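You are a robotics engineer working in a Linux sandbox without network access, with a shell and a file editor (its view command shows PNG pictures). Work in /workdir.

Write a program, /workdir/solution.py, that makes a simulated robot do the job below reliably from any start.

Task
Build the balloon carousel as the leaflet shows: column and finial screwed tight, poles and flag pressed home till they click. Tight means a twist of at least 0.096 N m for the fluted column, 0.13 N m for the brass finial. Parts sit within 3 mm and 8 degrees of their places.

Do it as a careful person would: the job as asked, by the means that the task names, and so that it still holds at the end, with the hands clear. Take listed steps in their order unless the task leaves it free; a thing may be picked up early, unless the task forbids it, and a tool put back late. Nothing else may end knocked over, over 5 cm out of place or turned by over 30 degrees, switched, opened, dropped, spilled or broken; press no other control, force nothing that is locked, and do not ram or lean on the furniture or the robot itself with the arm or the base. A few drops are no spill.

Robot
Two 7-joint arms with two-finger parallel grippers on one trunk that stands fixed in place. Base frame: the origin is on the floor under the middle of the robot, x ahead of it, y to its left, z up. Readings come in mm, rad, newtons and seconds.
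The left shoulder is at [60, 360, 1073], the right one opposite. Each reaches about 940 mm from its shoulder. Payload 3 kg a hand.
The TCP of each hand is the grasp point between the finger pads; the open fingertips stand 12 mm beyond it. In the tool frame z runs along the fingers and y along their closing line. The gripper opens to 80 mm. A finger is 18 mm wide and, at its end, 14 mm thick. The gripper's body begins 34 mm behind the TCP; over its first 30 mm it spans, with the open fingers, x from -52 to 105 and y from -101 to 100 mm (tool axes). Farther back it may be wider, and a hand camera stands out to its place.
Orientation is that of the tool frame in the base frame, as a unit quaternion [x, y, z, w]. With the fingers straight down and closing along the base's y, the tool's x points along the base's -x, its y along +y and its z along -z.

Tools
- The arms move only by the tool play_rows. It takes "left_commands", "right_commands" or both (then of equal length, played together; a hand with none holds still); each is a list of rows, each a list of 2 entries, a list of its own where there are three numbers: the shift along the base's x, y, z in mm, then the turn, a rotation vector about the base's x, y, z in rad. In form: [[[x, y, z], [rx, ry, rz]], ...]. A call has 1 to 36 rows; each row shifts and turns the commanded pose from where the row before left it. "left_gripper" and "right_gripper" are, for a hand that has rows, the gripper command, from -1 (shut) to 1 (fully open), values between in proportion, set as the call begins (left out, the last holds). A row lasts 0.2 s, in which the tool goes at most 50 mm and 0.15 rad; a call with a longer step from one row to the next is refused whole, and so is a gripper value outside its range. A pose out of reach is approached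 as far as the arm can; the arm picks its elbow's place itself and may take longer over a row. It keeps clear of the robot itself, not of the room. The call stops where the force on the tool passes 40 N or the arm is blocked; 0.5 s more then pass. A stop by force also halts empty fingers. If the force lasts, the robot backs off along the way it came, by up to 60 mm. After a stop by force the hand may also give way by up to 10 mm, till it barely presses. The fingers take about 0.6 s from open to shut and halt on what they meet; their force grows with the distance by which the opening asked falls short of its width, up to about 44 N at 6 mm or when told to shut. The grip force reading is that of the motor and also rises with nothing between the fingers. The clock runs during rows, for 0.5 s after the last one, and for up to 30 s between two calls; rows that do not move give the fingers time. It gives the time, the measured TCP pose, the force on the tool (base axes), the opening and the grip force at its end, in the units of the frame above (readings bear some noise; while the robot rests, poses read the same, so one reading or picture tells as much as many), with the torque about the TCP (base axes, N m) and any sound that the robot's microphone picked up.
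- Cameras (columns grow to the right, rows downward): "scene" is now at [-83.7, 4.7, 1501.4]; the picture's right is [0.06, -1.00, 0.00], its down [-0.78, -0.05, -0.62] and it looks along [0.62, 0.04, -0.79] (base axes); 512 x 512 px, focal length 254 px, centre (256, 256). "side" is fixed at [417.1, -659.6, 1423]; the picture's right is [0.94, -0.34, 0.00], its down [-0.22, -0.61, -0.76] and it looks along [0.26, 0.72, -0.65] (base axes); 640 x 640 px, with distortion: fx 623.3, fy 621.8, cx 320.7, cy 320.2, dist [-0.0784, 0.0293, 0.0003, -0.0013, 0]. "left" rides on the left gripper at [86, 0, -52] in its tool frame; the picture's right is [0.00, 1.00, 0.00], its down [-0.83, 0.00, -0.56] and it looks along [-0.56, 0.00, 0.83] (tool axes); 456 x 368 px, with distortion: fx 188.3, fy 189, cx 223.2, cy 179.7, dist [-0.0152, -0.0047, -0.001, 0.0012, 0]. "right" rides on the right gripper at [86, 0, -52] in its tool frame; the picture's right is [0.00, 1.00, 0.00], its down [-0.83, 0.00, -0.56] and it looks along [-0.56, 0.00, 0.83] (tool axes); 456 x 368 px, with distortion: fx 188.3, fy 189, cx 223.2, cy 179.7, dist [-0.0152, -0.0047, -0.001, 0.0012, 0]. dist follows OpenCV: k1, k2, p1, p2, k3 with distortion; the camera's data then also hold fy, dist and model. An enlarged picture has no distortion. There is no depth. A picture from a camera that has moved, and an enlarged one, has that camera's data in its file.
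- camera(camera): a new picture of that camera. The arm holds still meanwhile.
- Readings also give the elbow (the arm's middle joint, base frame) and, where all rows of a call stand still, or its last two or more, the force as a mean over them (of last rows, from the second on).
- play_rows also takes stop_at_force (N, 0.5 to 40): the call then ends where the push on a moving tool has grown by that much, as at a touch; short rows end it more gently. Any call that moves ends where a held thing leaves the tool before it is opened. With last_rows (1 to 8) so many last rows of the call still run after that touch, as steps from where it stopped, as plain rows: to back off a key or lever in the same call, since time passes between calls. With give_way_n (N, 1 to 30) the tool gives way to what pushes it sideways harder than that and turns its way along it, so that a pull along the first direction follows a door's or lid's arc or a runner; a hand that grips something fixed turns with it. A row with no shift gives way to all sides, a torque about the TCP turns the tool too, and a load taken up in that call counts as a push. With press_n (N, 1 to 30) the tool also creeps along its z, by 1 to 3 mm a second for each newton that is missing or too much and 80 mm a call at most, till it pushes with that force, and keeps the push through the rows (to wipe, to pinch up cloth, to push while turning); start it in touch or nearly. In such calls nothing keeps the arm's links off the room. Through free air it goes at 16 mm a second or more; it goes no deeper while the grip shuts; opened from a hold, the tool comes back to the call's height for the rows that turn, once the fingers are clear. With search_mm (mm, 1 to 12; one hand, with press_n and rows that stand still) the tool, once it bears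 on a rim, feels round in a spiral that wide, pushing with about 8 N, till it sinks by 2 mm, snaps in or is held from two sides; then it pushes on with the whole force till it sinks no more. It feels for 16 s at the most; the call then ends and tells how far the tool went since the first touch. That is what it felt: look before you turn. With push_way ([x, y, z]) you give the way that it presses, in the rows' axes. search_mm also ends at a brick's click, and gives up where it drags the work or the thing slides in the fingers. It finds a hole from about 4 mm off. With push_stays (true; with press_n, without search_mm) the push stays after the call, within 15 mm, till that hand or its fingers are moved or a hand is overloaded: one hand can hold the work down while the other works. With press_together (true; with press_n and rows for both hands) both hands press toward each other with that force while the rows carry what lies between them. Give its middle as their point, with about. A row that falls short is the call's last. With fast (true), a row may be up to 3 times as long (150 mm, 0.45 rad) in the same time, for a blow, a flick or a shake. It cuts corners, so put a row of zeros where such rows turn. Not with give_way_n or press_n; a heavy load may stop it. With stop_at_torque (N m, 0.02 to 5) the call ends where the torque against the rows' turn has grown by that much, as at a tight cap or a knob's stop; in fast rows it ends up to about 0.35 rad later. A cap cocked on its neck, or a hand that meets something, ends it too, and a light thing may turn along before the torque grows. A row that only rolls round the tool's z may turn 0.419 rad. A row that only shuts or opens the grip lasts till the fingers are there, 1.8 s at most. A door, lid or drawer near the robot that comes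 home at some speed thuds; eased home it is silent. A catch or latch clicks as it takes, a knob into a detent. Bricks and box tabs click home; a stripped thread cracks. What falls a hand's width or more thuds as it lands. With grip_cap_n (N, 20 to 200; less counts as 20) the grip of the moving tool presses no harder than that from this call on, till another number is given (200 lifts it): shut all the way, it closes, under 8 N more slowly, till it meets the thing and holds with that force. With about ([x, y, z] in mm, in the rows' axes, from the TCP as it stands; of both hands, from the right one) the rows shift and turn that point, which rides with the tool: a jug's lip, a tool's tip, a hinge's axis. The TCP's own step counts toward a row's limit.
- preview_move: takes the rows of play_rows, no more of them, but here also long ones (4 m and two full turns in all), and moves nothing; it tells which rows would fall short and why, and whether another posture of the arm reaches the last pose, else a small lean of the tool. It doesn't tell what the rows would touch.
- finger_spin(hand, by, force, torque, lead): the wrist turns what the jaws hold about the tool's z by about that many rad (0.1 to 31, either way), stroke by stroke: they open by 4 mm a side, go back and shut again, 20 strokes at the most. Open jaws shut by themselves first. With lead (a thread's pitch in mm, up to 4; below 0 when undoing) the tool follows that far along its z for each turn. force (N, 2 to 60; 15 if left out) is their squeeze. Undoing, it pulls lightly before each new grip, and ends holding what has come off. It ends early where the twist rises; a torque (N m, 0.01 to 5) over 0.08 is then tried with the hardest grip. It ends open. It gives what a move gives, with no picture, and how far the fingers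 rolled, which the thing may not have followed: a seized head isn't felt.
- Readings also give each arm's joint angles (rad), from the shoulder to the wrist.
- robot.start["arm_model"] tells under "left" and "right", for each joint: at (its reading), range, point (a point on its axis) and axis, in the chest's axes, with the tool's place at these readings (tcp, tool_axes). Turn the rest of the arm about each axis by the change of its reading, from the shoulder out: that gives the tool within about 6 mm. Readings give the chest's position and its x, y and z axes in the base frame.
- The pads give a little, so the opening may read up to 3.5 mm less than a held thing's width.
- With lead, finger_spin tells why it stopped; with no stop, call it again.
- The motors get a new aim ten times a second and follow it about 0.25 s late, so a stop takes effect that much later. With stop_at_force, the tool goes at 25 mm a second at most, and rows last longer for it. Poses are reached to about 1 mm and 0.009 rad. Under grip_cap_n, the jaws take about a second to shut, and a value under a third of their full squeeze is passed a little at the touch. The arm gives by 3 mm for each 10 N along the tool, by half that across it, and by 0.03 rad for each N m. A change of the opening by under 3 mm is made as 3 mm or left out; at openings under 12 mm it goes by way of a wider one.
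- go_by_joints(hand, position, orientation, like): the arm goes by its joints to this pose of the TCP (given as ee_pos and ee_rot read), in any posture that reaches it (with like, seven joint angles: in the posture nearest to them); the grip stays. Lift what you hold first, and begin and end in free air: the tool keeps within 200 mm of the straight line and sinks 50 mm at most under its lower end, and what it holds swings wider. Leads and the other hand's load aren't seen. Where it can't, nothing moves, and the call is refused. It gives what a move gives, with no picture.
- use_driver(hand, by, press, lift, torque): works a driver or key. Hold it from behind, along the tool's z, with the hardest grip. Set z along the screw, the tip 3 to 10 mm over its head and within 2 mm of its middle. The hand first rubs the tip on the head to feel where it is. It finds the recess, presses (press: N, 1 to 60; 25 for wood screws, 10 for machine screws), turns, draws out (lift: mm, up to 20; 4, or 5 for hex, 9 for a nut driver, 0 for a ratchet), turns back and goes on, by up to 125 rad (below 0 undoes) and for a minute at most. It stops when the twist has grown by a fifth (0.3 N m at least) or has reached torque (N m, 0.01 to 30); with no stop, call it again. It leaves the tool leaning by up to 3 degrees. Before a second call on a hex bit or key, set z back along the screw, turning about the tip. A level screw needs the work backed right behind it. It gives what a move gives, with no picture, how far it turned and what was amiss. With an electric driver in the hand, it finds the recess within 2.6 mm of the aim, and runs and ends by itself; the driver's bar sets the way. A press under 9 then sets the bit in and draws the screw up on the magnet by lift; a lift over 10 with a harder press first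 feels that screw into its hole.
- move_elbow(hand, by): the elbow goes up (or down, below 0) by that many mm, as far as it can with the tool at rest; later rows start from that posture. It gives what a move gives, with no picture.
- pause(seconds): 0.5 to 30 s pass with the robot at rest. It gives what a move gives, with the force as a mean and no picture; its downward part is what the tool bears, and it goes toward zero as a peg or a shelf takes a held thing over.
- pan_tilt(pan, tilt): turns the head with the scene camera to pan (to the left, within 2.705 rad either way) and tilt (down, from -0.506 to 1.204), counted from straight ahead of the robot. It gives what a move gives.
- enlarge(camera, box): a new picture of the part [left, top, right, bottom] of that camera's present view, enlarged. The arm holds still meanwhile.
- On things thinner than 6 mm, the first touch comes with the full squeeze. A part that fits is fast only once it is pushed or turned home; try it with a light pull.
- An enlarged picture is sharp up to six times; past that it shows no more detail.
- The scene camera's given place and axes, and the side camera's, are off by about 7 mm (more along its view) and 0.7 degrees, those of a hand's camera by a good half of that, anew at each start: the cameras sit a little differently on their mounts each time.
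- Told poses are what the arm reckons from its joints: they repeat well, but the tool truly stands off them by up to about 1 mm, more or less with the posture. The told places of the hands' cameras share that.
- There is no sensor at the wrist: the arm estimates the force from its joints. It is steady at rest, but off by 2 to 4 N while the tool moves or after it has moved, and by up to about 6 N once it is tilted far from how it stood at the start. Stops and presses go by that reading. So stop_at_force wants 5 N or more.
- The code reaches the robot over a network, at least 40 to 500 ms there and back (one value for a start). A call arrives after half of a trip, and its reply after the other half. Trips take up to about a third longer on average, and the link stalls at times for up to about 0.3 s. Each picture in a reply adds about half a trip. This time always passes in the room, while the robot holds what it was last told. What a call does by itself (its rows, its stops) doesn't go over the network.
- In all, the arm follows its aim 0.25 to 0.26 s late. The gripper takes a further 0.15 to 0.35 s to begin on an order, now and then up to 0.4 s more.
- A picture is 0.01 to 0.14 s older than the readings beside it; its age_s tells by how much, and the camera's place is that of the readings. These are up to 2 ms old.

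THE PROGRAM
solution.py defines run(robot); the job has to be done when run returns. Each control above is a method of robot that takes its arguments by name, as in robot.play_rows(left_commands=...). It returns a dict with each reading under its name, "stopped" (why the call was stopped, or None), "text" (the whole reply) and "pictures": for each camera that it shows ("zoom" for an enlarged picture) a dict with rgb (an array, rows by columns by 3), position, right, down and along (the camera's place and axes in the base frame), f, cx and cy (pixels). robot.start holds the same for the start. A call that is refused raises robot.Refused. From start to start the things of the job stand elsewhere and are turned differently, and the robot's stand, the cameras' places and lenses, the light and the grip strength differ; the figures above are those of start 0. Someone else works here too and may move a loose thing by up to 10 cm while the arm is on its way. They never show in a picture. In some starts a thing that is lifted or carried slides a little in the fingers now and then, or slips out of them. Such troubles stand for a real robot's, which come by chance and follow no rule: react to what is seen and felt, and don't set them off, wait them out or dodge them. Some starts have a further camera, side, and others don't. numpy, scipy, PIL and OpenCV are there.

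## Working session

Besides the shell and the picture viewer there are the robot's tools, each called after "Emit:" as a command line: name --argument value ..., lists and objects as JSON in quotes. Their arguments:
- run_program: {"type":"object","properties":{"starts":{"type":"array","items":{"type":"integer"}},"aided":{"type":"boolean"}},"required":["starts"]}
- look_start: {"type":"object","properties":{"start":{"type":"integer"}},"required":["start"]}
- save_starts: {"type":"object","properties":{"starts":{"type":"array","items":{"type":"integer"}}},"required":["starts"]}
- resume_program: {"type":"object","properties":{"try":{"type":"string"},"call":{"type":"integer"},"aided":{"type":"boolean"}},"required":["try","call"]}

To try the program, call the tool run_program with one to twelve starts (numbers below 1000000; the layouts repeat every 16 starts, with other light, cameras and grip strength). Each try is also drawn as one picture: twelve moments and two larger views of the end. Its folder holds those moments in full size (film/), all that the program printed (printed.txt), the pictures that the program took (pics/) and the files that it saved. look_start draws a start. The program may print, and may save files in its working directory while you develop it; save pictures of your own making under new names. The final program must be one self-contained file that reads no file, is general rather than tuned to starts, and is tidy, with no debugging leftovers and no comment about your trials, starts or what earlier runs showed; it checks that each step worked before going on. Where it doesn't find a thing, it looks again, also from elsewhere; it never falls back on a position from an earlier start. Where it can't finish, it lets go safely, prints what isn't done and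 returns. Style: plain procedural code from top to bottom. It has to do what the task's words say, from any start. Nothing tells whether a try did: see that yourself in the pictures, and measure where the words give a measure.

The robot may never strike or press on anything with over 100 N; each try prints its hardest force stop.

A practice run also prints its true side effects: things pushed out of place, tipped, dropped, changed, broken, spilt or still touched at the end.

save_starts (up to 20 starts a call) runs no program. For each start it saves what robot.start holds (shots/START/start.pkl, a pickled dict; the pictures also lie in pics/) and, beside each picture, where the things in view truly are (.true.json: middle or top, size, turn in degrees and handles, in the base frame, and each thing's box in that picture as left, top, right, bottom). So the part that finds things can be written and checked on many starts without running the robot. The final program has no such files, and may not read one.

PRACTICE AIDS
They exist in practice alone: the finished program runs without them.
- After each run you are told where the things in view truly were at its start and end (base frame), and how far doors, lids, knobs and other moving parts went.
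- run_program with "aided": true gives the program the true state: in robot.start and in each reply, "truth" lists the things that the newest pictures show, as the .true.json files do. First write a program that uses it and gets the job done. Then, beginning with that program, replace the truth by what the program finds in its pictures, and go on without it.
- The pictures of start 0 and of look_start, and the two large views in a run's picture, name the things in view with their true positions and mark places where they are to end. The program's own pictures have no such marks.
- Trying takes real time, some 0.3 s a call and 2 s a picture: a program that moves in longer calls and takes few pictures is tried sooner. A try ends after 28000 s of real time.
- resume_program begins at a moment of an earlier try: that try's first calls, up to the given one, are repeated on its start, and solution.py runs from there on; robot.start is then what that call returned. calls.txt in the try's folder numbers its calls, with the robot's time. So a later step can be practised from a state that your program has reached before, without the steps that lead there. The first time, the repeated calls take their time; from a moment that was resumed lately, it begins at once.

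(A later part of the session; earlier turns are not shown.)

```bash
cd /workdir; cat src/e_arms.py src/f_look.py
```

```text
# ---------------------------------------------------------------- the arms

ELBOW_IN = np.array([-0.2, 0.2, 1, 0, 0, 0, 0])  # a change of the joints that swings an arm away from the wall


def other(hand):
    return HANDS[1 - HANDS.index(hand)]


def sense_of(hand):
    """1 for the right arm, and -1 for the left, which is its mirror image."""
    return np.sign(arms[hand]["axis"][0, 2])


def toward_shoulder(hand, places):
    return unit((arms[hand]["point"][0] - places) * [1, 1, 0])


def read_arms(start):
    chest = (np.array(start["chest position"]), np.array(start["chest axes"]).T)
    for hand in HANDS:
        model = {key: np.array(value, float) for key, value in start["arm_model"][hand].items()}
        arms[hand] = dict(at=model["at"], range=model["range"], point=place_points(chest, model["point"]),
                          axis=unit(model["axis"] @ chest[1].T),
                          tool=compose(chest, (model["tcp"], turn(turn_vector(model["tool_axes"].T)))))


def arm_chain(hand, joints):
    """For many sets of joint angles: the tool's poses, and a point on each joint's axis and that axis."""
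    arm = arms[hand]
    link, points, axes = (np.zeros((len(joints), 3)), np.tile(LEVEL, (len(joints), 1, 1))), [], []
    for point, axis, angle in zip(arm["point"], arm["axis"], (joints - arm["at"]).T):
        points.append(link[0] + link[1] @ point)
        axes.append(link[1] @ axis)
        turned = link[1] @ turn(np.outer(angle, axis))
        link = (points[-1] - turned @ point, turned)
    return compose(link, arm["tool"]), np.stack(points, 1), np.stack(axes, 1)


def solve_joints(hand, poses, joints):
    """Joint angles that reach the poses, sought from the given ones with the elbow's swivel kept; and which do."""
    low, high = arms[hand]["range"].T + [[0.08], [-0.08]]
    low[3], low[6], high[6] = 0.6, low[6] + 0.14, high[6] - 0.14
    joints, active = joints.copy(), np.arange(len(joints))
    for _ in range(25):
        tool, points, axes = arm_chain(hand, joints[active])
        miss = np.concatenate([(poses[0][active] - tool[0]) / 300,
                               turn_vector(poses[1][active] @ tool[1].transpose(0, 2, 1))], 1)
        slopes = np.concatenate([np.cross(axes, tool[0][:, None] - points) / 300, axes], 2)
        slopes[:, 2] = 0
        step = (slopes @ np.linalg.solve(slopes.transpose(0, 2, 1) @ slopes + 1e-3 * np.eye(6), miss[..., None]))[..., 0]
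        joints[active] += step / np.maximum(1, np.abs(step[:, :6]).max(1, keepdims=True) / 0.4)
        joints[:, :6] = np.clip(joints[:, :6], low[:6], high[:6])
        active = active[np.abs(miss).max(1) > 1e-3]
        if not len(active):
            break
    middle = (low[6] + high[6]) / 2
    joints[:, 6] = wrap(joints[:, 6] - middle) + middle
    reached = (joints[:, 6] > low[6]) & (joints[:, 6] < high[6])
    reached[active] = False
    return joints, reached


def arm_balls(hand, joints):
    """An arm from its shoulder to its flange as balls, for many postures."""
    tool, points, axes = arm_chain(hand, joints)
    shoulder, upper, elbow, wrist = (points[:, joint] for joint in (0, 2, 3, 5))
    hinge, side, fingers = axes[:, 3], axes[:, 5] * sense_of(hand), tool[1][:, :, 2]
    back = axes[:, 4] * np.sign((axes[:, 4] * (elbow - wrist)).sum(1, keepdims=True))
    balls = [(shoulder + 0.7 * (upper - shoulder), 65), (elbow + 52 * hinge, 65), (elbow - 52 * hinge, 65),
             (wrist + 330 * back, 62), (wrist + 260 * back, 60), (wrist + 180 * back + 45 * side, 50),
             (wrist + 95 * back + 75 * side, 48), (wrist + 80 * side, 56), (wrist - 5 * side, 54),
             (tool[0] - 245 * fingers, 50), (tool[0] - 200 * fingers, 50), (tool[0] - 140 * fingers, 52)]
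    return np.stack([np.column_stack([centre, np.full(len(centre), radius)]) for centre, radius in balls], 1)


def obstacles(hand, near, reach, skip):
    """The loose and the fitted parts, the leaflets and the other arm as balls, as far as they are near some places."""
    balls = [state["sheet"]] + [balls_at(kind_of(name), pose) for name, pose in things.items() if name not in skip]
    if other(hand) not in skip:
        gripper = np.array([[0, -65, -65], [0, 0, -65], [0, 65, -65], [85, 0, -65], [0, 0, -15]])
        balls.append(np.column_stack([place_points(tool_pose(other(hand)), gripper), np.full(len(gripper), 68)]))
        balls.append(arm_balls(other(hand), joints_of(other(hand))[None])[0] + [0, 0, 0, 15])
    balls = np.concatenate(balls)
    return balls[cKDTree(near.reshape(-1, 3)).query(balls[:, :3])[0] < reach + balls[:, 3]]


def ball_gap(balls, others):
    """For each set of balls, the least gap to other balls and to the wall."""
    gap = state["wall"] - (balls[..., 1] + balls[..., 3]).max(1)
    for ball in balls.transpose(1, 0, 2) if len(others) else ():
        gap = np.minimum(gap, (cdist(ball[:, :3], others[:, :3]) - others[:, 3]).min(1) - ball[:, 3])
    return gap


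def hand_gap(hand, tool, opening, skip=()):
    """For many poses of the tool, the least gap between the hand and anything else."""
    boxes = hand_boxes(opening)
    corners = place_points(tool, np.concatenate([grid(*zip(low, high)) for low, high in boxes]))
    over = corners[..., 2] - state["table"] - on_map(state["heights"], corners)
    gap = np.minimum(2 * over.min(1), state["wall"] - corners[..., 1].max(1))
    balls = obstacles(hand, tool[0], 185, skip).astype(np.float32)
    if len(balls):
        local = ((balls[:, :3] - tool[0][:, None]) @ tool[1]).astype(np.float32)
        for low, high in boxes.astype(np.float32):
            outside = local - np.clip(local, low, high)
            gap = np.minimum(gap, (np.sqrt(np.einsum("nmi,nmi->nm", outside, outside)) - balls[:, 3]).min(1))
    return gap


def arm_gap(hand, joints, skip=()):
    """For many postures, the least gap between the arm and anything else, less a margin."""
    balls = arm_balls(hand, joints)
    over = (balls[..., 2] - balls[..., 3]).min(1) - state["table"] - 30
    return np.minimum(ball_gap(balls, obstacles(hand, balls[..., :3], 110, skip)), over) - 6


def load_gap(hand, tool):
    """For many poses of the tool, the least gap between the part that it holds and anything else."""
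    balls = balls_at(kind_of(load["name"]), compose(tool, load["pose"]))
    over = balls[..., 2] - balls[..., 3] - state["table"] - on_map(state["heights"], balls[..., :3])
    return np.minimum(ball_gap(balls, obstacles(hand, balls[..., :3], 50, [])), over.min(1))


def rank_postures(hand, tool, opening, skip=(), least=2.0):
    """For many poses of the tool, the best posture of the arm and its cost, which is infinite where there is none."""
    gap = hand_gap(hand, tool, opening, skip)
    shoulder = arms[hand]["point"][0]
    free = np.flatnonzero((gap > least) & (np.linalg.norm(tool[0] - shoulder, axis=1) < 1000))
    best, costs = np.zeros((len(gap), 7)), np.full(len(gap), np.inf)
    for swivel in (0.0, -0.5, 0.5, -1.0) if len(free) else ():
        seeds = np.tile([0, 0.5, swivel, 1.7, 0, 1.0, 0], (len(free), 1))
        bearing = np.arctan2(*(tool[0][free] - shoulder)[:, 1::-1].T)
        seeds[:, 0] = bearing * sense_of(hand) - 0.7 * swivel
        joints, reached = solve_joints(hand, (tool[0][free], tool[1][free]), seeds)
        room = np.minimum(arm_gap(hand, joints, skip), 40)
        slack = np.abs(joints[..., None] - arms[hand]["range"]).min((1, 2))
        cost = (0.3 * abs(swivel) + 5 / np.maximum(room, 0.1) + 5 / np.minimum(gap[free], 25)
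                + 3 * np.maximum(0.5 - slack, 0) + 3 * np.maximum(0.9 - joints[:, 3], 0)
                + 5 * np.maximum(0.4 - joints[:, 5], 0) + 0.3 * np.maximum(np.abs(joints[:, 4]) - 1, 0)
                + np.abs(joints - joints_of(hand)) @ [0, 0, 0.2, 0, 0, 0, 0.04])
        better = reached & (room > 0) & (cost < costs[free])
        best[free[better]], costs[free[better]] = joints[better], cost[better]
    return best, costs


def rank_descents(hand, tool, hover, opening, skip):
    """For many poses of the tool, the posture from which to come straight down on each, and its cost."""
    joints, costs = rank_postures(hand, tool, opening, skip)
    good = np.flatnonzero(np.isfinite(costs))
    if len(good):
        low, hover = (tool[0][good], tool[1][good]), np.broadcast_to(hover, costs.shape)[good, None]
        above, clear = solve_joints(hand, raised(low, hover), joints[good])
        clear &= (arm_gap(hand, above, skip) > 0) & (np.abs(above - joints[good]).max(1) < 0.8)
        for share in np.arange(1, 7) / 6:
            clear &= hand_gap(hand, raised(low, share * hover), opening, skip) > 2
        joints[good], costs[good[~clear]] = above, np.inf
    return joints, costs


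def cheapest(costs, count):
    return [choice for choice in np.argsort(costs)[:count] if np.isfinite(costs[choice])]


def between(start, end):
    """Postures on the straight way between two, at short steps."""
    return np.linspace(start, end, 2 + int(np.abs((end - start) * [1, 1, 1, 1, 0.5, 0.5, 0.3]).max() / 0.012))


def route(hand, goal):
    """Postures that lead up, across and down again to a goal without touching anything; None if there are none."""
    def gaps(joints):
        tool = arm_chain(hand, joints)[0]
        gap = hand_gap(hand, tool, opening_of(hand))
        return np.minimum(gap, load_gap(hand, tool)) if holds(hand) else gap

    def clear(path, margin):
        return all(arm_gap(hand, part).min() > min(margin / 2 + 2, arm_room) and gaps(part).min() > margin
                   for part in (path[::5], path))

    arm_room = arm_gap(hand, np.array([joints_of(hand), goal])).min() - 1
    lifts = np.array([0, 20, 45, 75, 110, 150, 200, 260])
    ladders = []
    for end in (joints_of(hand), goal):
        ends = np.tile(end, (len(lifts), 1))
        place, axes = arm_chain(hand, ends)[0]
        inward = toward_shoulder(hand, place) * np.maximum(lifts - 110, 0)[:, None] * 0.5
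        rungs = solve_joints(hand, (place + np.outer(lifts, UP) + inward, axes), ends)[0]
        rungs[:, 6] = end[6] + wrap(rungs[:, 6] - end[6])
        gap = gaps(rungs)
        usable = np.logical_and.accumulate((gap > min(gap[0] - 3, 5)) & (arm_gap(hand, rungs) > min(arm_room, 3)))
        ladders.append([(lift, rung) for lift, rung, good in zip(lifts, rungs, usable) if good])
    ways = sorted(((up + down + 500 * bend, start, end, bend) for up, start in ladders[0] for down, end in ladders[1]
                   for bend in (0, 0.3, 0.6, 1.0)), key=lambda way: way[0])
    for margin in (18, 8, 3):
        for _, start, end, bend in ways:
            way = [start, (start + end) / 2 + bend * ELBOW_IN, end] if bend else [start, end]
            path = np.concatenate([between(*leg) for leg in zip(way, way[1:])])[::2]
            place = arm_chain(hand, path)[0][0]
            high = np.linalg.norm((place[0] - place[-1])[:2]) < 70 or place[:, 2].min() > state["table"] + 185
            if (high or holds(hand) or margin < 8) and clear(path, margin):
                return [joints_of(hand), *way, goal]
    return None


# ---------------------------------------------------------------- moving

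STILL = [[0.0, 0.0, 0.0], [0.0, 0.0, 0.0]]


def listen(reply):
    """Note whether the last thing heard was a part clicking home or coming loose again."""
    for sound in re.findall("snap|click|pop", " ".join(re.findall("heard:.*", reply.get("text", "")))):
        state["clicked"] = sound != "pop"
    return reply


def note(reply):
    state["reading"] = listen(reply)
    return reply


def tool_pose(hand):
    reading = state["reading"]
    return np.array(reading[f"{hand}_ee_pos"]), Rotation.from_quat(reading[f"{hand}_ee_rot"]).as_matrix()


def joints_of(hand):
    return np.array(state["reading"][f"{hand}_joint angles"])


def opening_of(hand):
    return state["reading"][f"{hand}_opening"]


def holds(hand):
    return load.get("hand") == hand


def play(robot, hand, rows, **options):
    return note(robot.play_rows(**{f"{hand}_commands": np.asarray(rows, float).tolist()}, **options))


def grip(robot, hand, opening, **options):
    """Drive the jaws to an opening, and tell the one that they come to."""
    play(robot, hand, [STILL], **{f"{hand}_gripper": float(np.clip(opening / 40 - 1, -1, 1))}, **options)
    return opening_of(hand)


def shift(robot, hand, way, swing=(0, 0, 0), step=20, **options):
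    """Shift and turn the tool along a straight line."""
    count = int(np.clip(np.ceil(max(np.linalg.norm(way) / step, np.linalg.norm(swing) / 0.12)), 1, 36))
    return play(robot, hand, [[np.divide(way, count), np.divide(swing, count)]] * count, **options)


def move(robot, hand, pose, **options):
    place, axes = tool_pose(hand)
    return shift(robot, hand, pose[0] - place, turn_vector(pose[1] @ axes.T), **options)


def go_by_joints(robot, hand, joints):
    place, axes = arm_chain(hand, joints[None])[0]
    return note(robot.go_by_joints(hand=hand, position=place[0].tolist(),
                                   orientation=Rotation.from_matrix(axes[0]).as_quat().tolist(),
                                   like=np.clip(joints, *arms[hand]["range"].T).tolist()))


def sweep(robot, hand, start, end):
    """Follow the straight way between two postures gently, by rows."""
    place, axes = arm_chain(hand, between(start, end))[0]
    steps = np.maximum(np.linalg.norm(np.diff(place, axis=0), axis=1) / 30,
                       np.linalg.norm(turn_vector(axes[1:] @ axes[:-1].transpose(0, 2, 1)), axis=1) / 0.1)
    gone = np.r_[0, np.cumsum(steps)]
    picks = np.minimum(np.searchsorted(gone, np.linspace(0, gone[-1], 2 + int(gone[-1]))[1:]), len(gone) - 1)
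    now = tool_pose(hand)
    place, axes = np.concatenate([[now[0]], place[picks]]), np.concatenate([[now[1]], axes[picks]])
    return play(robot, hand, np.stack([np.diff(place, axis=0), turn_vector(axes[1:] @ axes[:-1].transpose(0, 2, 1))], 1))


def travel(robot, hand, goal):
    """Take an arm to a posture, up and down by rows and across by its joints; tells whether there was a way."""
    way = route(hand, goal) or []
    for leg, (start, end) in enumerate(zip(way, way[1:])):
        size = (np.abs(end - start) * [1, 1, 1, 1, 0.6, 0.6, 0.3]).max()
        gentle = leg in (0, len(way) - 2) or size < 0.06
        stops = np.linspace(start, end, 2 + int(size))
        for first, last in zip(stops, stops[1:]) if size > 0.002 else ():
            try:
                reply = sweep(robot, hand, first, last) if gentle else go_by_joints(robot, hand, last)
            except robot.Refused:
                return False
            if reply["stopped"]:
                raise Setback(reply["stopped"])
    return bool(way)


def reach_one(robot, hand, tool, extra=0.0):
    """Bring a hand to the handiest of many poses; tells whether it can reach one."""
    joints, costs = rank_postures(hand, tool, opening_of(hand), least=8)
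    return any(travel(robot, hand, joints[choice]) for choice in cheapest(costs + extra, 8))


def park(robot, hand):
    """Take an arm back from the table, out of the other one's way."""
    places = grid([400, 460, 520, 580], [160, 210, 260, 320, 380], [1160])
    extra = (places[:, 0] - 1.5 * places[:, 1]) / 150
    places[:, 1] *= np.sign(arms[hand]["point"][0, 1])
    extra += 9 * (places[:, 1] > state["wall"] - 215)
    if tool_pose(hand)[0][2] < 1150:
        reach_one(robot, hand, (places, np.tile(FINGERS_DOWN, (len(places), 1, 1))), extra)


def take_turn(robot, hand):
    """Give a hand the room to itself, and reckon heights as its arm does."""
    park(robot, other(hand))
    state["table"] = state["levels"].get(hand, state["table"])


# ---------------------------------------------------------------- looking

# the hand, its place, and how far to the left (in pixels) its pictures are aimed
VIEWPOINTS = (("right", (580, -300, 1080), 0), ("right", (620, -110, 1080), -20),
              ("left", (600, 170, 1080), 55), ("left", (620, 20, 1080), 25))
ZOOM_HEIGHT = 373 / 456


def enlarge(robot, hand, centre, half):
    """An enlarged view from a hand's camera, of a box given by its middle and half its width."""
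    frame = np.array(state["lens"][hand]["rgb"].shape[1::-1])
    half = np.minimum(np.array([half, half * ZOOM_HEIGHT]), frame / 2)
    centre = np.clip(centre, half, frame - half)
    reply = listen(robot.enlarge(camera=hand, box=[int(edge) for edge in (*(centre - half), *(centre + half))]))
    return make_view(hand, reply["pictures"]["zoom"], opening_of(hand))


def snap(robot, hand, points, margin):
    """An enlarged view that shows some points with a margin round them."""
    lens = state["lens"][hand]
    wide = dict(hand=hand, told=compose(tool_pose(hand), (CAMERA_AT, CAMERA_AXES)), f=lens["f"],
                centre=np.array([lens["cx"], lens["cy"]]))
    pixels, depth = project(wide, points)
    margin = margin * lens["f"] / depth[:, None]
    low, high = (pixels - margin).min(0), (pixels + margin).max(0)
    return enlarge(robot, hand, (low + high) / 2, max(34, *((high - low) / [2.2, 2.2 * ZOOM_HEIGHT])))


def snap_part(robot, hand, name, pose, margin):
    balls = balls_at(kind_of(name), pose)
    return snap(robot, hand, balls[:, :3], balls[:, 3:] + margin)


def aim_camera(robot, hand, point, distance, bearing, lean, name=None):
    """Point a hand's camera at a place or a part, from about the given tool heading and lean of the view."""
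    off = grid(np.arange(-5, 6) * 0.25, [-0.4, -0.2, 0, 0.2, 0.4], [0, 35, 80])
    axes = about(2, bearing + off[:, 0]) @ about(1, CAMERA_LEAN - lean - off[:, 1]) @ FINGERS_DOWN
    eyes = point - (axes @ CAMERA_AXES[:, 2]) * (distance + off[:, 2:])
    costs = np.abs(off) @ [2, 2, 0.015] + 4 * hidden(eyes, point, {name})
    return reach_one(robot, hand, (eyes - axes @ CAMERA_AT, axes), costs)


def survey(robot, attempt):
    """Pictures of the whole table from four places, which differ from one attempt to the next."""
    views = []
    for hand, place, aside in VIEWPOINTS:
        if not holds(hand):
            take_turn(robot, hand)
            grip(robot, hand, 80)
            steps = (np.arange(3) + attempt) % 3
            places = place + np.outer(steps, [20, -35 * np.sign(place[1]), 0])
            if reach_one(robot, hand, (places, np.tile(FINGERS_DOWN, (3, 1, 1))), np.arange(3)):
                middle = state["lens"][hand]["cx"] + aside
                views += [enlarge(robot, hand, (middle + column, row), 70) for row in (110, 205) for column in (-66, 66)]
    return views


def scan(robot, place, bearing):
    """Pictures of the table round a place, from close by."""
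    hand = "left" if place[1] > 0 else "right"
    take_turn(robot, hand)
    if not aim_camera(robot, hand, place, 320, bearing, 0.4):
        return []
    middle = np.array([state["lens"][hand]["cx"], state["lens"][hand]["cy"]])
    return [enlarge(robot, hand, middle + tile, 62) for tile in grid([-58, 58], [-52, 40])]


def circle_base(robot):
    """Pictures of the base from several sides, by both hands."""
    views = []
    for hand, side in (("left", 1), ("right", -1)):
        take_turn(robot, hand)
        for bearing, lean in ((0.9, 0.6), (-0.3, 0.85), (-1.4, 0.5), (-2.6, 0.45), (-3.3, 0.1)):
            if aim_camera(robot, hand, things["base"][0] + 40 * UP, 240, side * bearing, lean, "base"):
                views.append(snap_part(robot, hand, "base", things["base"], 16))
    return views


def find_base(views):
    """Find the base anew; of headings that look alike it is given the one nearest to the last."""
    last = things.get("base")
    pose, sure = settle_pose(views, "base", last) if last else (None, 0.0)
    if sure < 0.45:
        for name in seats:
            del things[name]
        heights = np.arange(640, 860, 15) if not state["table"] else [state["table"] + BASE_TOP]
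        pose, sure = search(views, "base", grid(np.arange(500, 950, 8), np.arange(-400, 450, 8), heights))
    if last:
        set_base(last)
    if sure < 0.25:
        raise Setback("the base is not to be seen")
    set_base(fit_carousel(views_of(views, pose[0]), pose[0], np.pi)[0] if last else pose)


def settle_in(robot, attempt):
    """Learn the room and the hands' cameras, and find the base. Returns pictures of the whole table."""
    views = survey(robot, attempt)
    state["white"] = {hand: balance_white([view for view in views if view["hand"] == hand]) for hand in HANDS}
    things.clear()
    state["table"] = 0.0
    find_base(views)
    state["table"] = things["base"][0][2]
    map_room(views)
    state["heights"] = np.full(state["heights"].shape, 160.0)
    around = circle_base(robot)
    bases = {hand: calibrate(around + views, hand) for hand in HANDS}
    state["levels"] = {hand: base[0][2] for hand, base in bases.items()}
    set_base(((bases["left"][0] + bases["right"][0]) / 2, bases["left"][1]))
    state["table"] = things["base"][0][2]
    map_room(views)
    return views


def shows_in_place(views, name):
    """Whether the pictures bear out that a part is where it is thought to be."""
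    mark_sight(views, name)
    pose, sure = fit(views_of(views, things[name][0]), kind_of(name), things[name], [name], [1, 1, 1, 0.01, 0.01, 0.1])
    return sure * min(1.0, float(colour_score(views, name, pose))) > 0.3


def take_stock(robot, attempt):
    """Find the base and the loose parts afresh; those that don't show well are sought from closer by."""
    if state["levels"]:
        views = survey(robot, attempt)
        find_base(views)
    else:
        views = settle_in(robot, attempt)
    if load:
        return
    doubted = state.pop("doubted", None)
    if doubted and not shows_in_place(views, doubted):
        del seats[doubted]
    loose = [name for name in SEARCH_ORDER if name not in seats]
    for name in loose:
        things.pop(name, None)
    places = grid([620, 820], np.linspace(-380, state["wall"] - 120, 4))
    if "lost_at" in state:
        lost_at = state.pop("lost_at")[:2]
        places = [lost_at, lost_at, *places[np.argsort(np.linalg.norm(places - lost_at, axis=1))]]
    places, hinted = list(places), set()
    for count in range(12):
        map_table(views)
        for name in [name for name in loose if name not in things]:
            pose, sure = search(views, name, spots_for(name))
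            if sure > max(0.46 - 0.015 * count, 0.35):
                things[name] = pose
            elif sure > 0.28 and name not in hinted:
                hinted.add(name)
                places.insert(0, pose[0][:2])
        if all(name in things for name in loose) or not places:
            break
        views += scan(robot, np.r_[places.pop(0), state["table"]], (attempt + count) % 3 * 1.3 - 1.3)
    map_table(views)


def begin(robot):
    """Forget all, and take the room to be tight until it has been seen."""
    for record in (state, things, seats, load):
        record.clear()
    note(robot.start)
    read_arms(robot.start)
    blank = np.zeros((len(MAP_X), len(MAP_Y)))
    balls = arm_balls("left", joints_of("left")[None])[0]
    state.update(offset={hand: np.zeros(6) for hand in HANDS}, lens=robot.start["pictures"], table=0.0, levels={},
                 boards=blank, around_boards=blank, heights=blank, back=np.full(len(MAP_Y), MAP_X[-1]),
                 sheet=np.zeros((0, 4)), wall=(balls[:, 1] + balls[:, 3]).max() + 10, dice=np.random.default_rng(0),
                 doubt=0.0, clicked=False, step=None)
```

```bash
cd /workdir; cat src/g_take.py
```

```text
# ---------------------------------------------------------------- planning how to take a part

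# the height at which the jaws take a part, its width there, and the height that the fingertips have to stay over
GRIPS = dict(base=(48, 8, 43.5), column=(115, 5.4, 104), pole=(110, 5.8, 31), balloon=(35, 30.4, 2),
             canopy=(32, 23.8, 27.5), finial=(8, 24.8, 2), flag=(12, 13.9, 2))
FALLEN_GRIPS = dict(column=(75, 23.6), pole=(50, 5.8))
SQUEEZE = dict(balloon=25)
PITCHES = np.arange(-4, 5) * 0.2
YAWS = np.arange(24) * np.pi / 12


def grasps(name, skews):
    """Poses of the tool from which a part can be taken with level jaws, and what goes with them."""
    kind, (place, axes) = kind_of(name), things[name]
    height, width, floor = GRIPS[kind]
    if tilt(axes) < 0.2:
        floor += place[2]
        yaws = heading(axes) + np.array([0, np.pi]) if kind == "flag" else YAWS
    else:
        height, width = FALLEN_GRIPS.get(kind, (height, width))
        floor = lowest(kind, things[name]) - min(drop_of(name, things[name]), 0) + 1.6
        yaws = np.arctan2(axes[1, 2], axes[0, 2]) + grid([0, np.pi], skews).sum(1)
    yaw, pitch = grid(yaws, [0] if kind == "flag" and tilt(axes) < 0.2 else PITCHES).T
    points = np.tile(place + axes[:, 2] * height, (len(yaw), 1))
    points[:, 2] = np.maximum(points[:, 2], floor + 12 * np.cos(pitch) + 9 * np.abs(np.sin(pitch)))
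    top = balls_at(kind, things[name]) @ [0, 0, 1, 1]
    return dict(tool=(points, about(2, yaw) @ about(1, pitch) @ FINGERS_DOWN), height=height, width=width,
                opening=width + 13, hover=max(38, top.max() - points[:, 2].min() + 33))


def slant_of(held):
    """The angle between a held part's axis and the fingers; zero if it hangs straight from them."""
    return np.arctan2(held[1][..., 0, 2], -held[1][..., 2, 2])


def sight_costs(tool, points):
    """For many poses of the tool, what it costs that its camera has a poor view of the carousel and of a point on it."""
    top = top_piece()[0]
    eyes, axes = compose(tool, (CAMERA_AT, CAMERA_AXES))
    rim = (things[top][0] + key_of(top) + ring(62, 0, 16) - eyes[:, None]) @ axes
    shown = (np.abs(rim[..., :2]) < rim[..., 2:] * [1.1, 0.9]).all(-1).mean(-1)
    steep = unit(eyes - points)[:, 2] > 0.96
    return np.where(shown < 0.3, np.inf, 2 * (1 - shown) + 1.5 * hidden(eyes, points, {top}) + steep)


def rank_goals(hand, held, opening, goals, skip):
    """For a part held in some way, the posture from which to lower it to each of its goals, and its cost."""
    tool = compose(goals["poses"], invert(held))
    joints, costs = rank_descents(hand, tool, goals["hover"], opening, skip)
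    if "entries" in goals:
        costs += sight_costs(raised(tool, goals["hover"][:, None]), goals["entries"])
    return joints, costs + goals["costs"]


def plan_grasp(name, goals, skews):
    """The hand, the grasp and the posture that best suit both taking a part and bringing it to one of its goals."""
    ways = grasps(name, skews)
    held = compose(invert(ways["tool"]), things[name])
    slants = slant_of(held).round(1)
    best, upright = dict(cost=np.inf), "entries" in goals or name == "base"
    for hand in HANDS:
        joints, costs = rank_descents(hand, ways["tool"], ways["hover"], ways["opening"], [other(hand)])
        costs += state["doubt"] * state["dice"].random(len(costs)) + 6 * np.abs(held[1][:, 1, 2])
        if upright:
            costs += np.where(np.abs(slants) < 1.65, 2 * np.abs(slants) + (slants != 0), np.inf)
        tried = []
        for choice in cheapest(costs, 99):
            if costs[choice] < best["cost"] and (slants[choice] not in tried or not upright) and len(tried) < 8:
                tried.append(slants[choice])
                one = (held[0][choice], held[1][choice])
                cost = costs[choice] + rank_goals(hand, one, ways["opening"], goals, [other(hand), name])[1].min()
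                if cost < best["cost"]:
                    best = dict(cost=cost, hand=hand, choice=choice, joints=joints[choice], opening=ways["opening"])
    return best if np.isfinite(best["cost"]) else None


# ---------------------------------------------------------------- taking a part

def steer(robot, hand, tool, point=np.zeros(3)):
    """Move the tool to a pose, and true up the place of a point that rides with it."""
    aim = tool[0] + tool[1] @ point
    reply = move(robot, hand, tool, step=10)
    for _ in range(3):
        miss = aim - place_points(tool_pose(hand), point[None])[0]
        if reply["stopped"] or np.linalg.norm(miss * [1, 1, 0.4]) < 0.35:
            break
        reply = shift(robot, hand, miss)
    if reply["stopped"]:
        raise Setback(reply["stopped"])


def lower(robot, hand, depth, force=7):
    """Go straight down, ever slower, till the tool is pushed back; tells how much of the depth is left."""
    goal, before, left = tool_pose(hand)[0][2] - depth, np.inf, depth
    for limit in range(force, force + 4):  # the arm's own friction can pass for a touch
        steps = np.linspace(3.5, 1.2, int(np.clip(left / 2.35 + 1, 1, 36)))
        play(robot, hand, [[-step * UP, np.zeros(3)] for step in steps * left / steps.sum()], stop_at_force=limit)
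        left = tool_pose(hand)[0][2] - goal
        if left < 1.2 or before - left < 1 or state["reading"][f"{hand}_force"][2] > 0.6 * limit:
            break
        before = left
    return left


def lift(robot, hand, height):
    reply = shift(robot, hand, height * UP, step=10)
    if reply["stopped"]:
        raise Setback(reply["stopped"])


def locate(views, name):
    """See whether a loose part is where it is thought to be; tells how far it is from there."""
    kind, before = kind_of(name), things[name]
    mark_sight(views, name)
    pose, sure = settle_pose(views, name, before)
    if sure * min(1.0, float(colour_score(views, name, pose))) < 0.36:
        pose, sure = search(views, name, before[0] + before[1] @ key_of(kind) + grid(*[np.arange(-30, 31, 3)] * 3))
    if sure < 0.36:
        state["lost_at"] = before[0]
        raise Setback(f"the {name} is not where it was")
    things[name] = pose
    set_base(things["base"])
    ends = on_axis(0, length_of(kind), 2)
    return np.linalg.norm(place_points(pose, ends) - place_points(before, ends), axis=1).max()


def look_closely(robot, name):
    """Measure a loose part from two sides."""
    middle = things[name][0] + things[name][1][:, 2] * length_of(kind_of(name)) / 2
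    hand, views = "left" if middle[1] > 0 else "right", []
    take_turn(robot, hand)
    for bearing, lean in ((-0.8, 0.55), (0.6, 0.35)):
        if aim_camera(robot, hand, middle, 200, bearing * np.sign(middle[1]), lean, name):
            views.append(snap_part(robot, hand, name, things[name], 25))
    if views:
        locate(views, name)


def pick_up(robot, name, goals, skews=(0,)):
    """Take a part, in a way that suits its goals, without lifting it yet; tells whether there is such a way."""
    for _ in range(4):
        plan = plan_grasp(name, goals, skews)
        if not plan:
            return False
        hand, standing = plan["hand"], tilt(things[name][1]) < 0.2
        take_turn(robot, hand)
        grip(robot, hand, plan["opening"])
        if not travel(robot, hand, plan["joints"]):
            state["doubt"] += 1
        elif (locate([snap_part(robot, hand, name, things[name], 14)], name) < 6
              and standing == (tilt(things[name][1]) < 0.2)):
            break
    else:
        raise Setback(f"the hand does not get over the {name}")
    ways = grasps(name, skews)
    tool = tuple(part[plan["choice"]] for part in ways["tool"])
    steer(robot, hand, raised(tool, ways["hover"]))
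    beyond = 0 if standing else 5  # by a fallen part the fingertips feel for the table
    if lower(robot, hand, tool_pose(hand)[0][2] - tool[0][2] + beyond) > 3 + beyond:
        raise Setback(f"the fingers met something over the {name}")
    if state["reading"]["stopped"] or beyond:
        lift(robot, hand, 1.5 if state["reading"]["stopped"] else beyond)
    width = grip(robot, hand, 0, grip_cap_n=SQUEEZE.get(kind_of(name), 200))
    if state["reading"]["stopped"] or not max(1.2, ways["width"] - 6) < width < ways["width"] + 5:
        state["lost_at"] = things[name][0]
        raise Setback(f"the fingers missed the {name}")
    place, axes = compose(invert(tool_pose(hand)), things[name])
    grasped = place + axes[:, 2] * ways["height"]
    if abs(slant_of((place, axes))) < 0.1:  # the pads' grooves set it straight
        axes = about(2, heading(axes)) @ np.diag([1.0, -1.0, -1.0])
        grasped[0] = 0
    load.update(name=name, hand=hand, pose=(grasped * [1, 0, 1] - axes[:, 2] * ways["height"], axes), width=width,
                height=ways["height"], opening=ways["opening"], hover=ways["hover"], origin=things[name], failures=0)
    if name != "base":
        del things[name]
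    return True


def load_pose():
    return compose(tool_pose(load["hand"]), load["pose"])


def still_held():
    """Whether a part is still between the jaws; if it has gone, its last place is noted."""
    if load and opening_of(load["hand"]) < max(0.9, load["width"] - 4.5):
        state["lost_at"] = load_pose()[0]
        load.clear()
    return bool(load)


def check_load():
    name = load["name"]
    if not still_held():
        raise Setback(f"the {name} slipped out of the fingers")


def fit_load(view, swung):
    """The pose at which a view best shows the held part, which may have slid or swung; and how sure that is."""
    name, kind, frame = load["name"], kind_of(load["name"]), view["tool"][1]
    reach, swings = (25, np.arange(-4, 5) * 0.08) if swung else (10, [0])
    if abs(slant_of(load["pose"])) < 0.03 and not swung:
        ways, spread = frame.T[1:] * [[0.15], [1]], [0.4, 0.5, 3, 0.02, 0.03, 0.05]
    else:
        ways, spread = (frame @ CAMERA_AXES).T[:2] * [[0.3], [0.6]], [2, 0.5, 2, 0.03, 0.1, 0.03]
    poses = [compose(view["tool"], compose((np.zeros(3), about(1, swing)), load["pose"])) for swing in swings]
    moved = sorted((slide([view], kind, pose, [name], ways, reach) for pose in poses), key=surety)[-3:]
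    found = [fit([view], kind, pose, [name], spread, frame, load["height"], (3, 2.5, 2, 1.5, 1, 0.6, 0.4))
             for pose in (poses[len(poses) // 2], *(pose for pose, _ in moved))]
    return max((found[0][0], found[0][1] + 0.02), *found[1:], key=surety)


def look_at_load(robot):
    """Measure how the part sits in the fingers."""
    for margin, enough in ((10, 0.48), (25, 0.33)):
        check_load()
        view = snap_part(robot, load["hand"], load["name"], load_pose(), margin)
        pose, sure = fit_load(view, False)
        if sure < 0.66:
            pose, sure = max((pose, sure + 0.08), fit_load(view, True), key=surety)
        if sure > enough:
            load["pose"] = compose(invert(view["tool"]), pose)
            return
        grip(robot, load["hand"], 0)
    check_load()
    raise Setback(f"the {load['name']} does not sit well in the fingers")


def carry(robot, goals):
    """Bring the held part over the handiest of its goals; tells which that is, or None if none can be reached."""
    joints, costs = rank_goals(load["hand"], load["pose"], load["opening"], goals, [])
    costs += state["doubt"] * state["dice"].random(len(costs))
    choice = next((choice for choice in cheapest(costs, 8) if travel(robot, load["hand"], joints[choice])), None)
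    check_load()
    return choice


def release(robot):
    """Open the jaws and draw the hand up and away."""
    hand, opening, hover = load["hand"], load["opening"], load["hover"]
    load.clear()
    grip(robot, hand, opening)
    lift(robot, hand, hover)


def free_spots(around, reach, room, skip):
    """Places on the bare table round a point, and what it costs that they have less room than wished."""
    spots = np.r_[around[:2], state["table"]] + grid(*[np.arange(-reach, reach + 1, 10)] * 2, [0])
    taken = (state["heights"] > 0) | (MAP_X[:, None] < state["front"]) | (MAP_X[:, None] > state["back"] - 40)
    edge = on_map(ndimage.distance_transform_edt(~taken & (MAP_Y < state["wall"] - 60)) * CELL, spots)
    balls = np.concatenate([balls_at(kind_of(name), pose) for name, pose in things.items() if name not in skip])
    gap = (cdist(spots[:, :2], balls[:, :2]) - balls[:, 3]).min(1)
    return spots, np.minimum(edge, gap), np.maximum(room - gap, 0) / 15


def far_apart(spots, costs, count, distance):
    """The cheapest few spots that lie some way from each other."""
    picks = []
    for choice in cheapest(costs, 600):
        if len(picks) < count and all(np.linalg.norm(spots[choice] - spots[pick]) > distance for pick in picks):
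            picks.append(choice)
    return picks


def spare_goals(name, pose):
    """Free places near the robot where a part can be laid as it lies, with its top toward the robot."""
    kind, wish = kind_of(name), np.array([630, 0.6 * pose[0][1], state["table"]])
    spots, gap, costs = free_spots(wish, 200, 130, [name])
    costs += np.linalg.norm(spots - wish, axis=1) / 80 + np.maximum(20 + max(length_of(kind) / 2, radius_of(kind)) - gap, 0)
    spot, swing = grid(far_apart(spots, costs, 4, 50), YAWS[::2]).T
    spot, axes = spot.astype(int), about(2, swing) @ pose[1]
    places = spots[spot] - axes[:, :, 2] * [1, 1, 0] * length_of(kind) / 2
    places[:, 2] += pose[0][2] - lowest(kind, pose) + 1
    return dict(poses=(places, axes), hover=35, costs=costs[spot] + 4 * axes[:, 0, 2])


def lay_down(robot, *choices):
    """Put the held part down at the first set of goals that can be reached, or else where it is."""
    for goals in choices:
        if carry(robot, goals) is not None:
            break
    lower(robot, load["hand"], lowest(kind_of(load["name"]), load_pose()) - state["table"] + 1, 6)
    things[load["name"]] = load_pose()
    state["lost_at"] = load_pose()[0]
    release(robot)


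def put_back(robot):
    """Put the held part where it came from, or else on a free place."""
    place, axes = load["origin"]
    lay_down(robot, dict(poses=(place[None], axes[None]), hover=25, costs=0), spare_goals(load["name"], load["origin"]))
```

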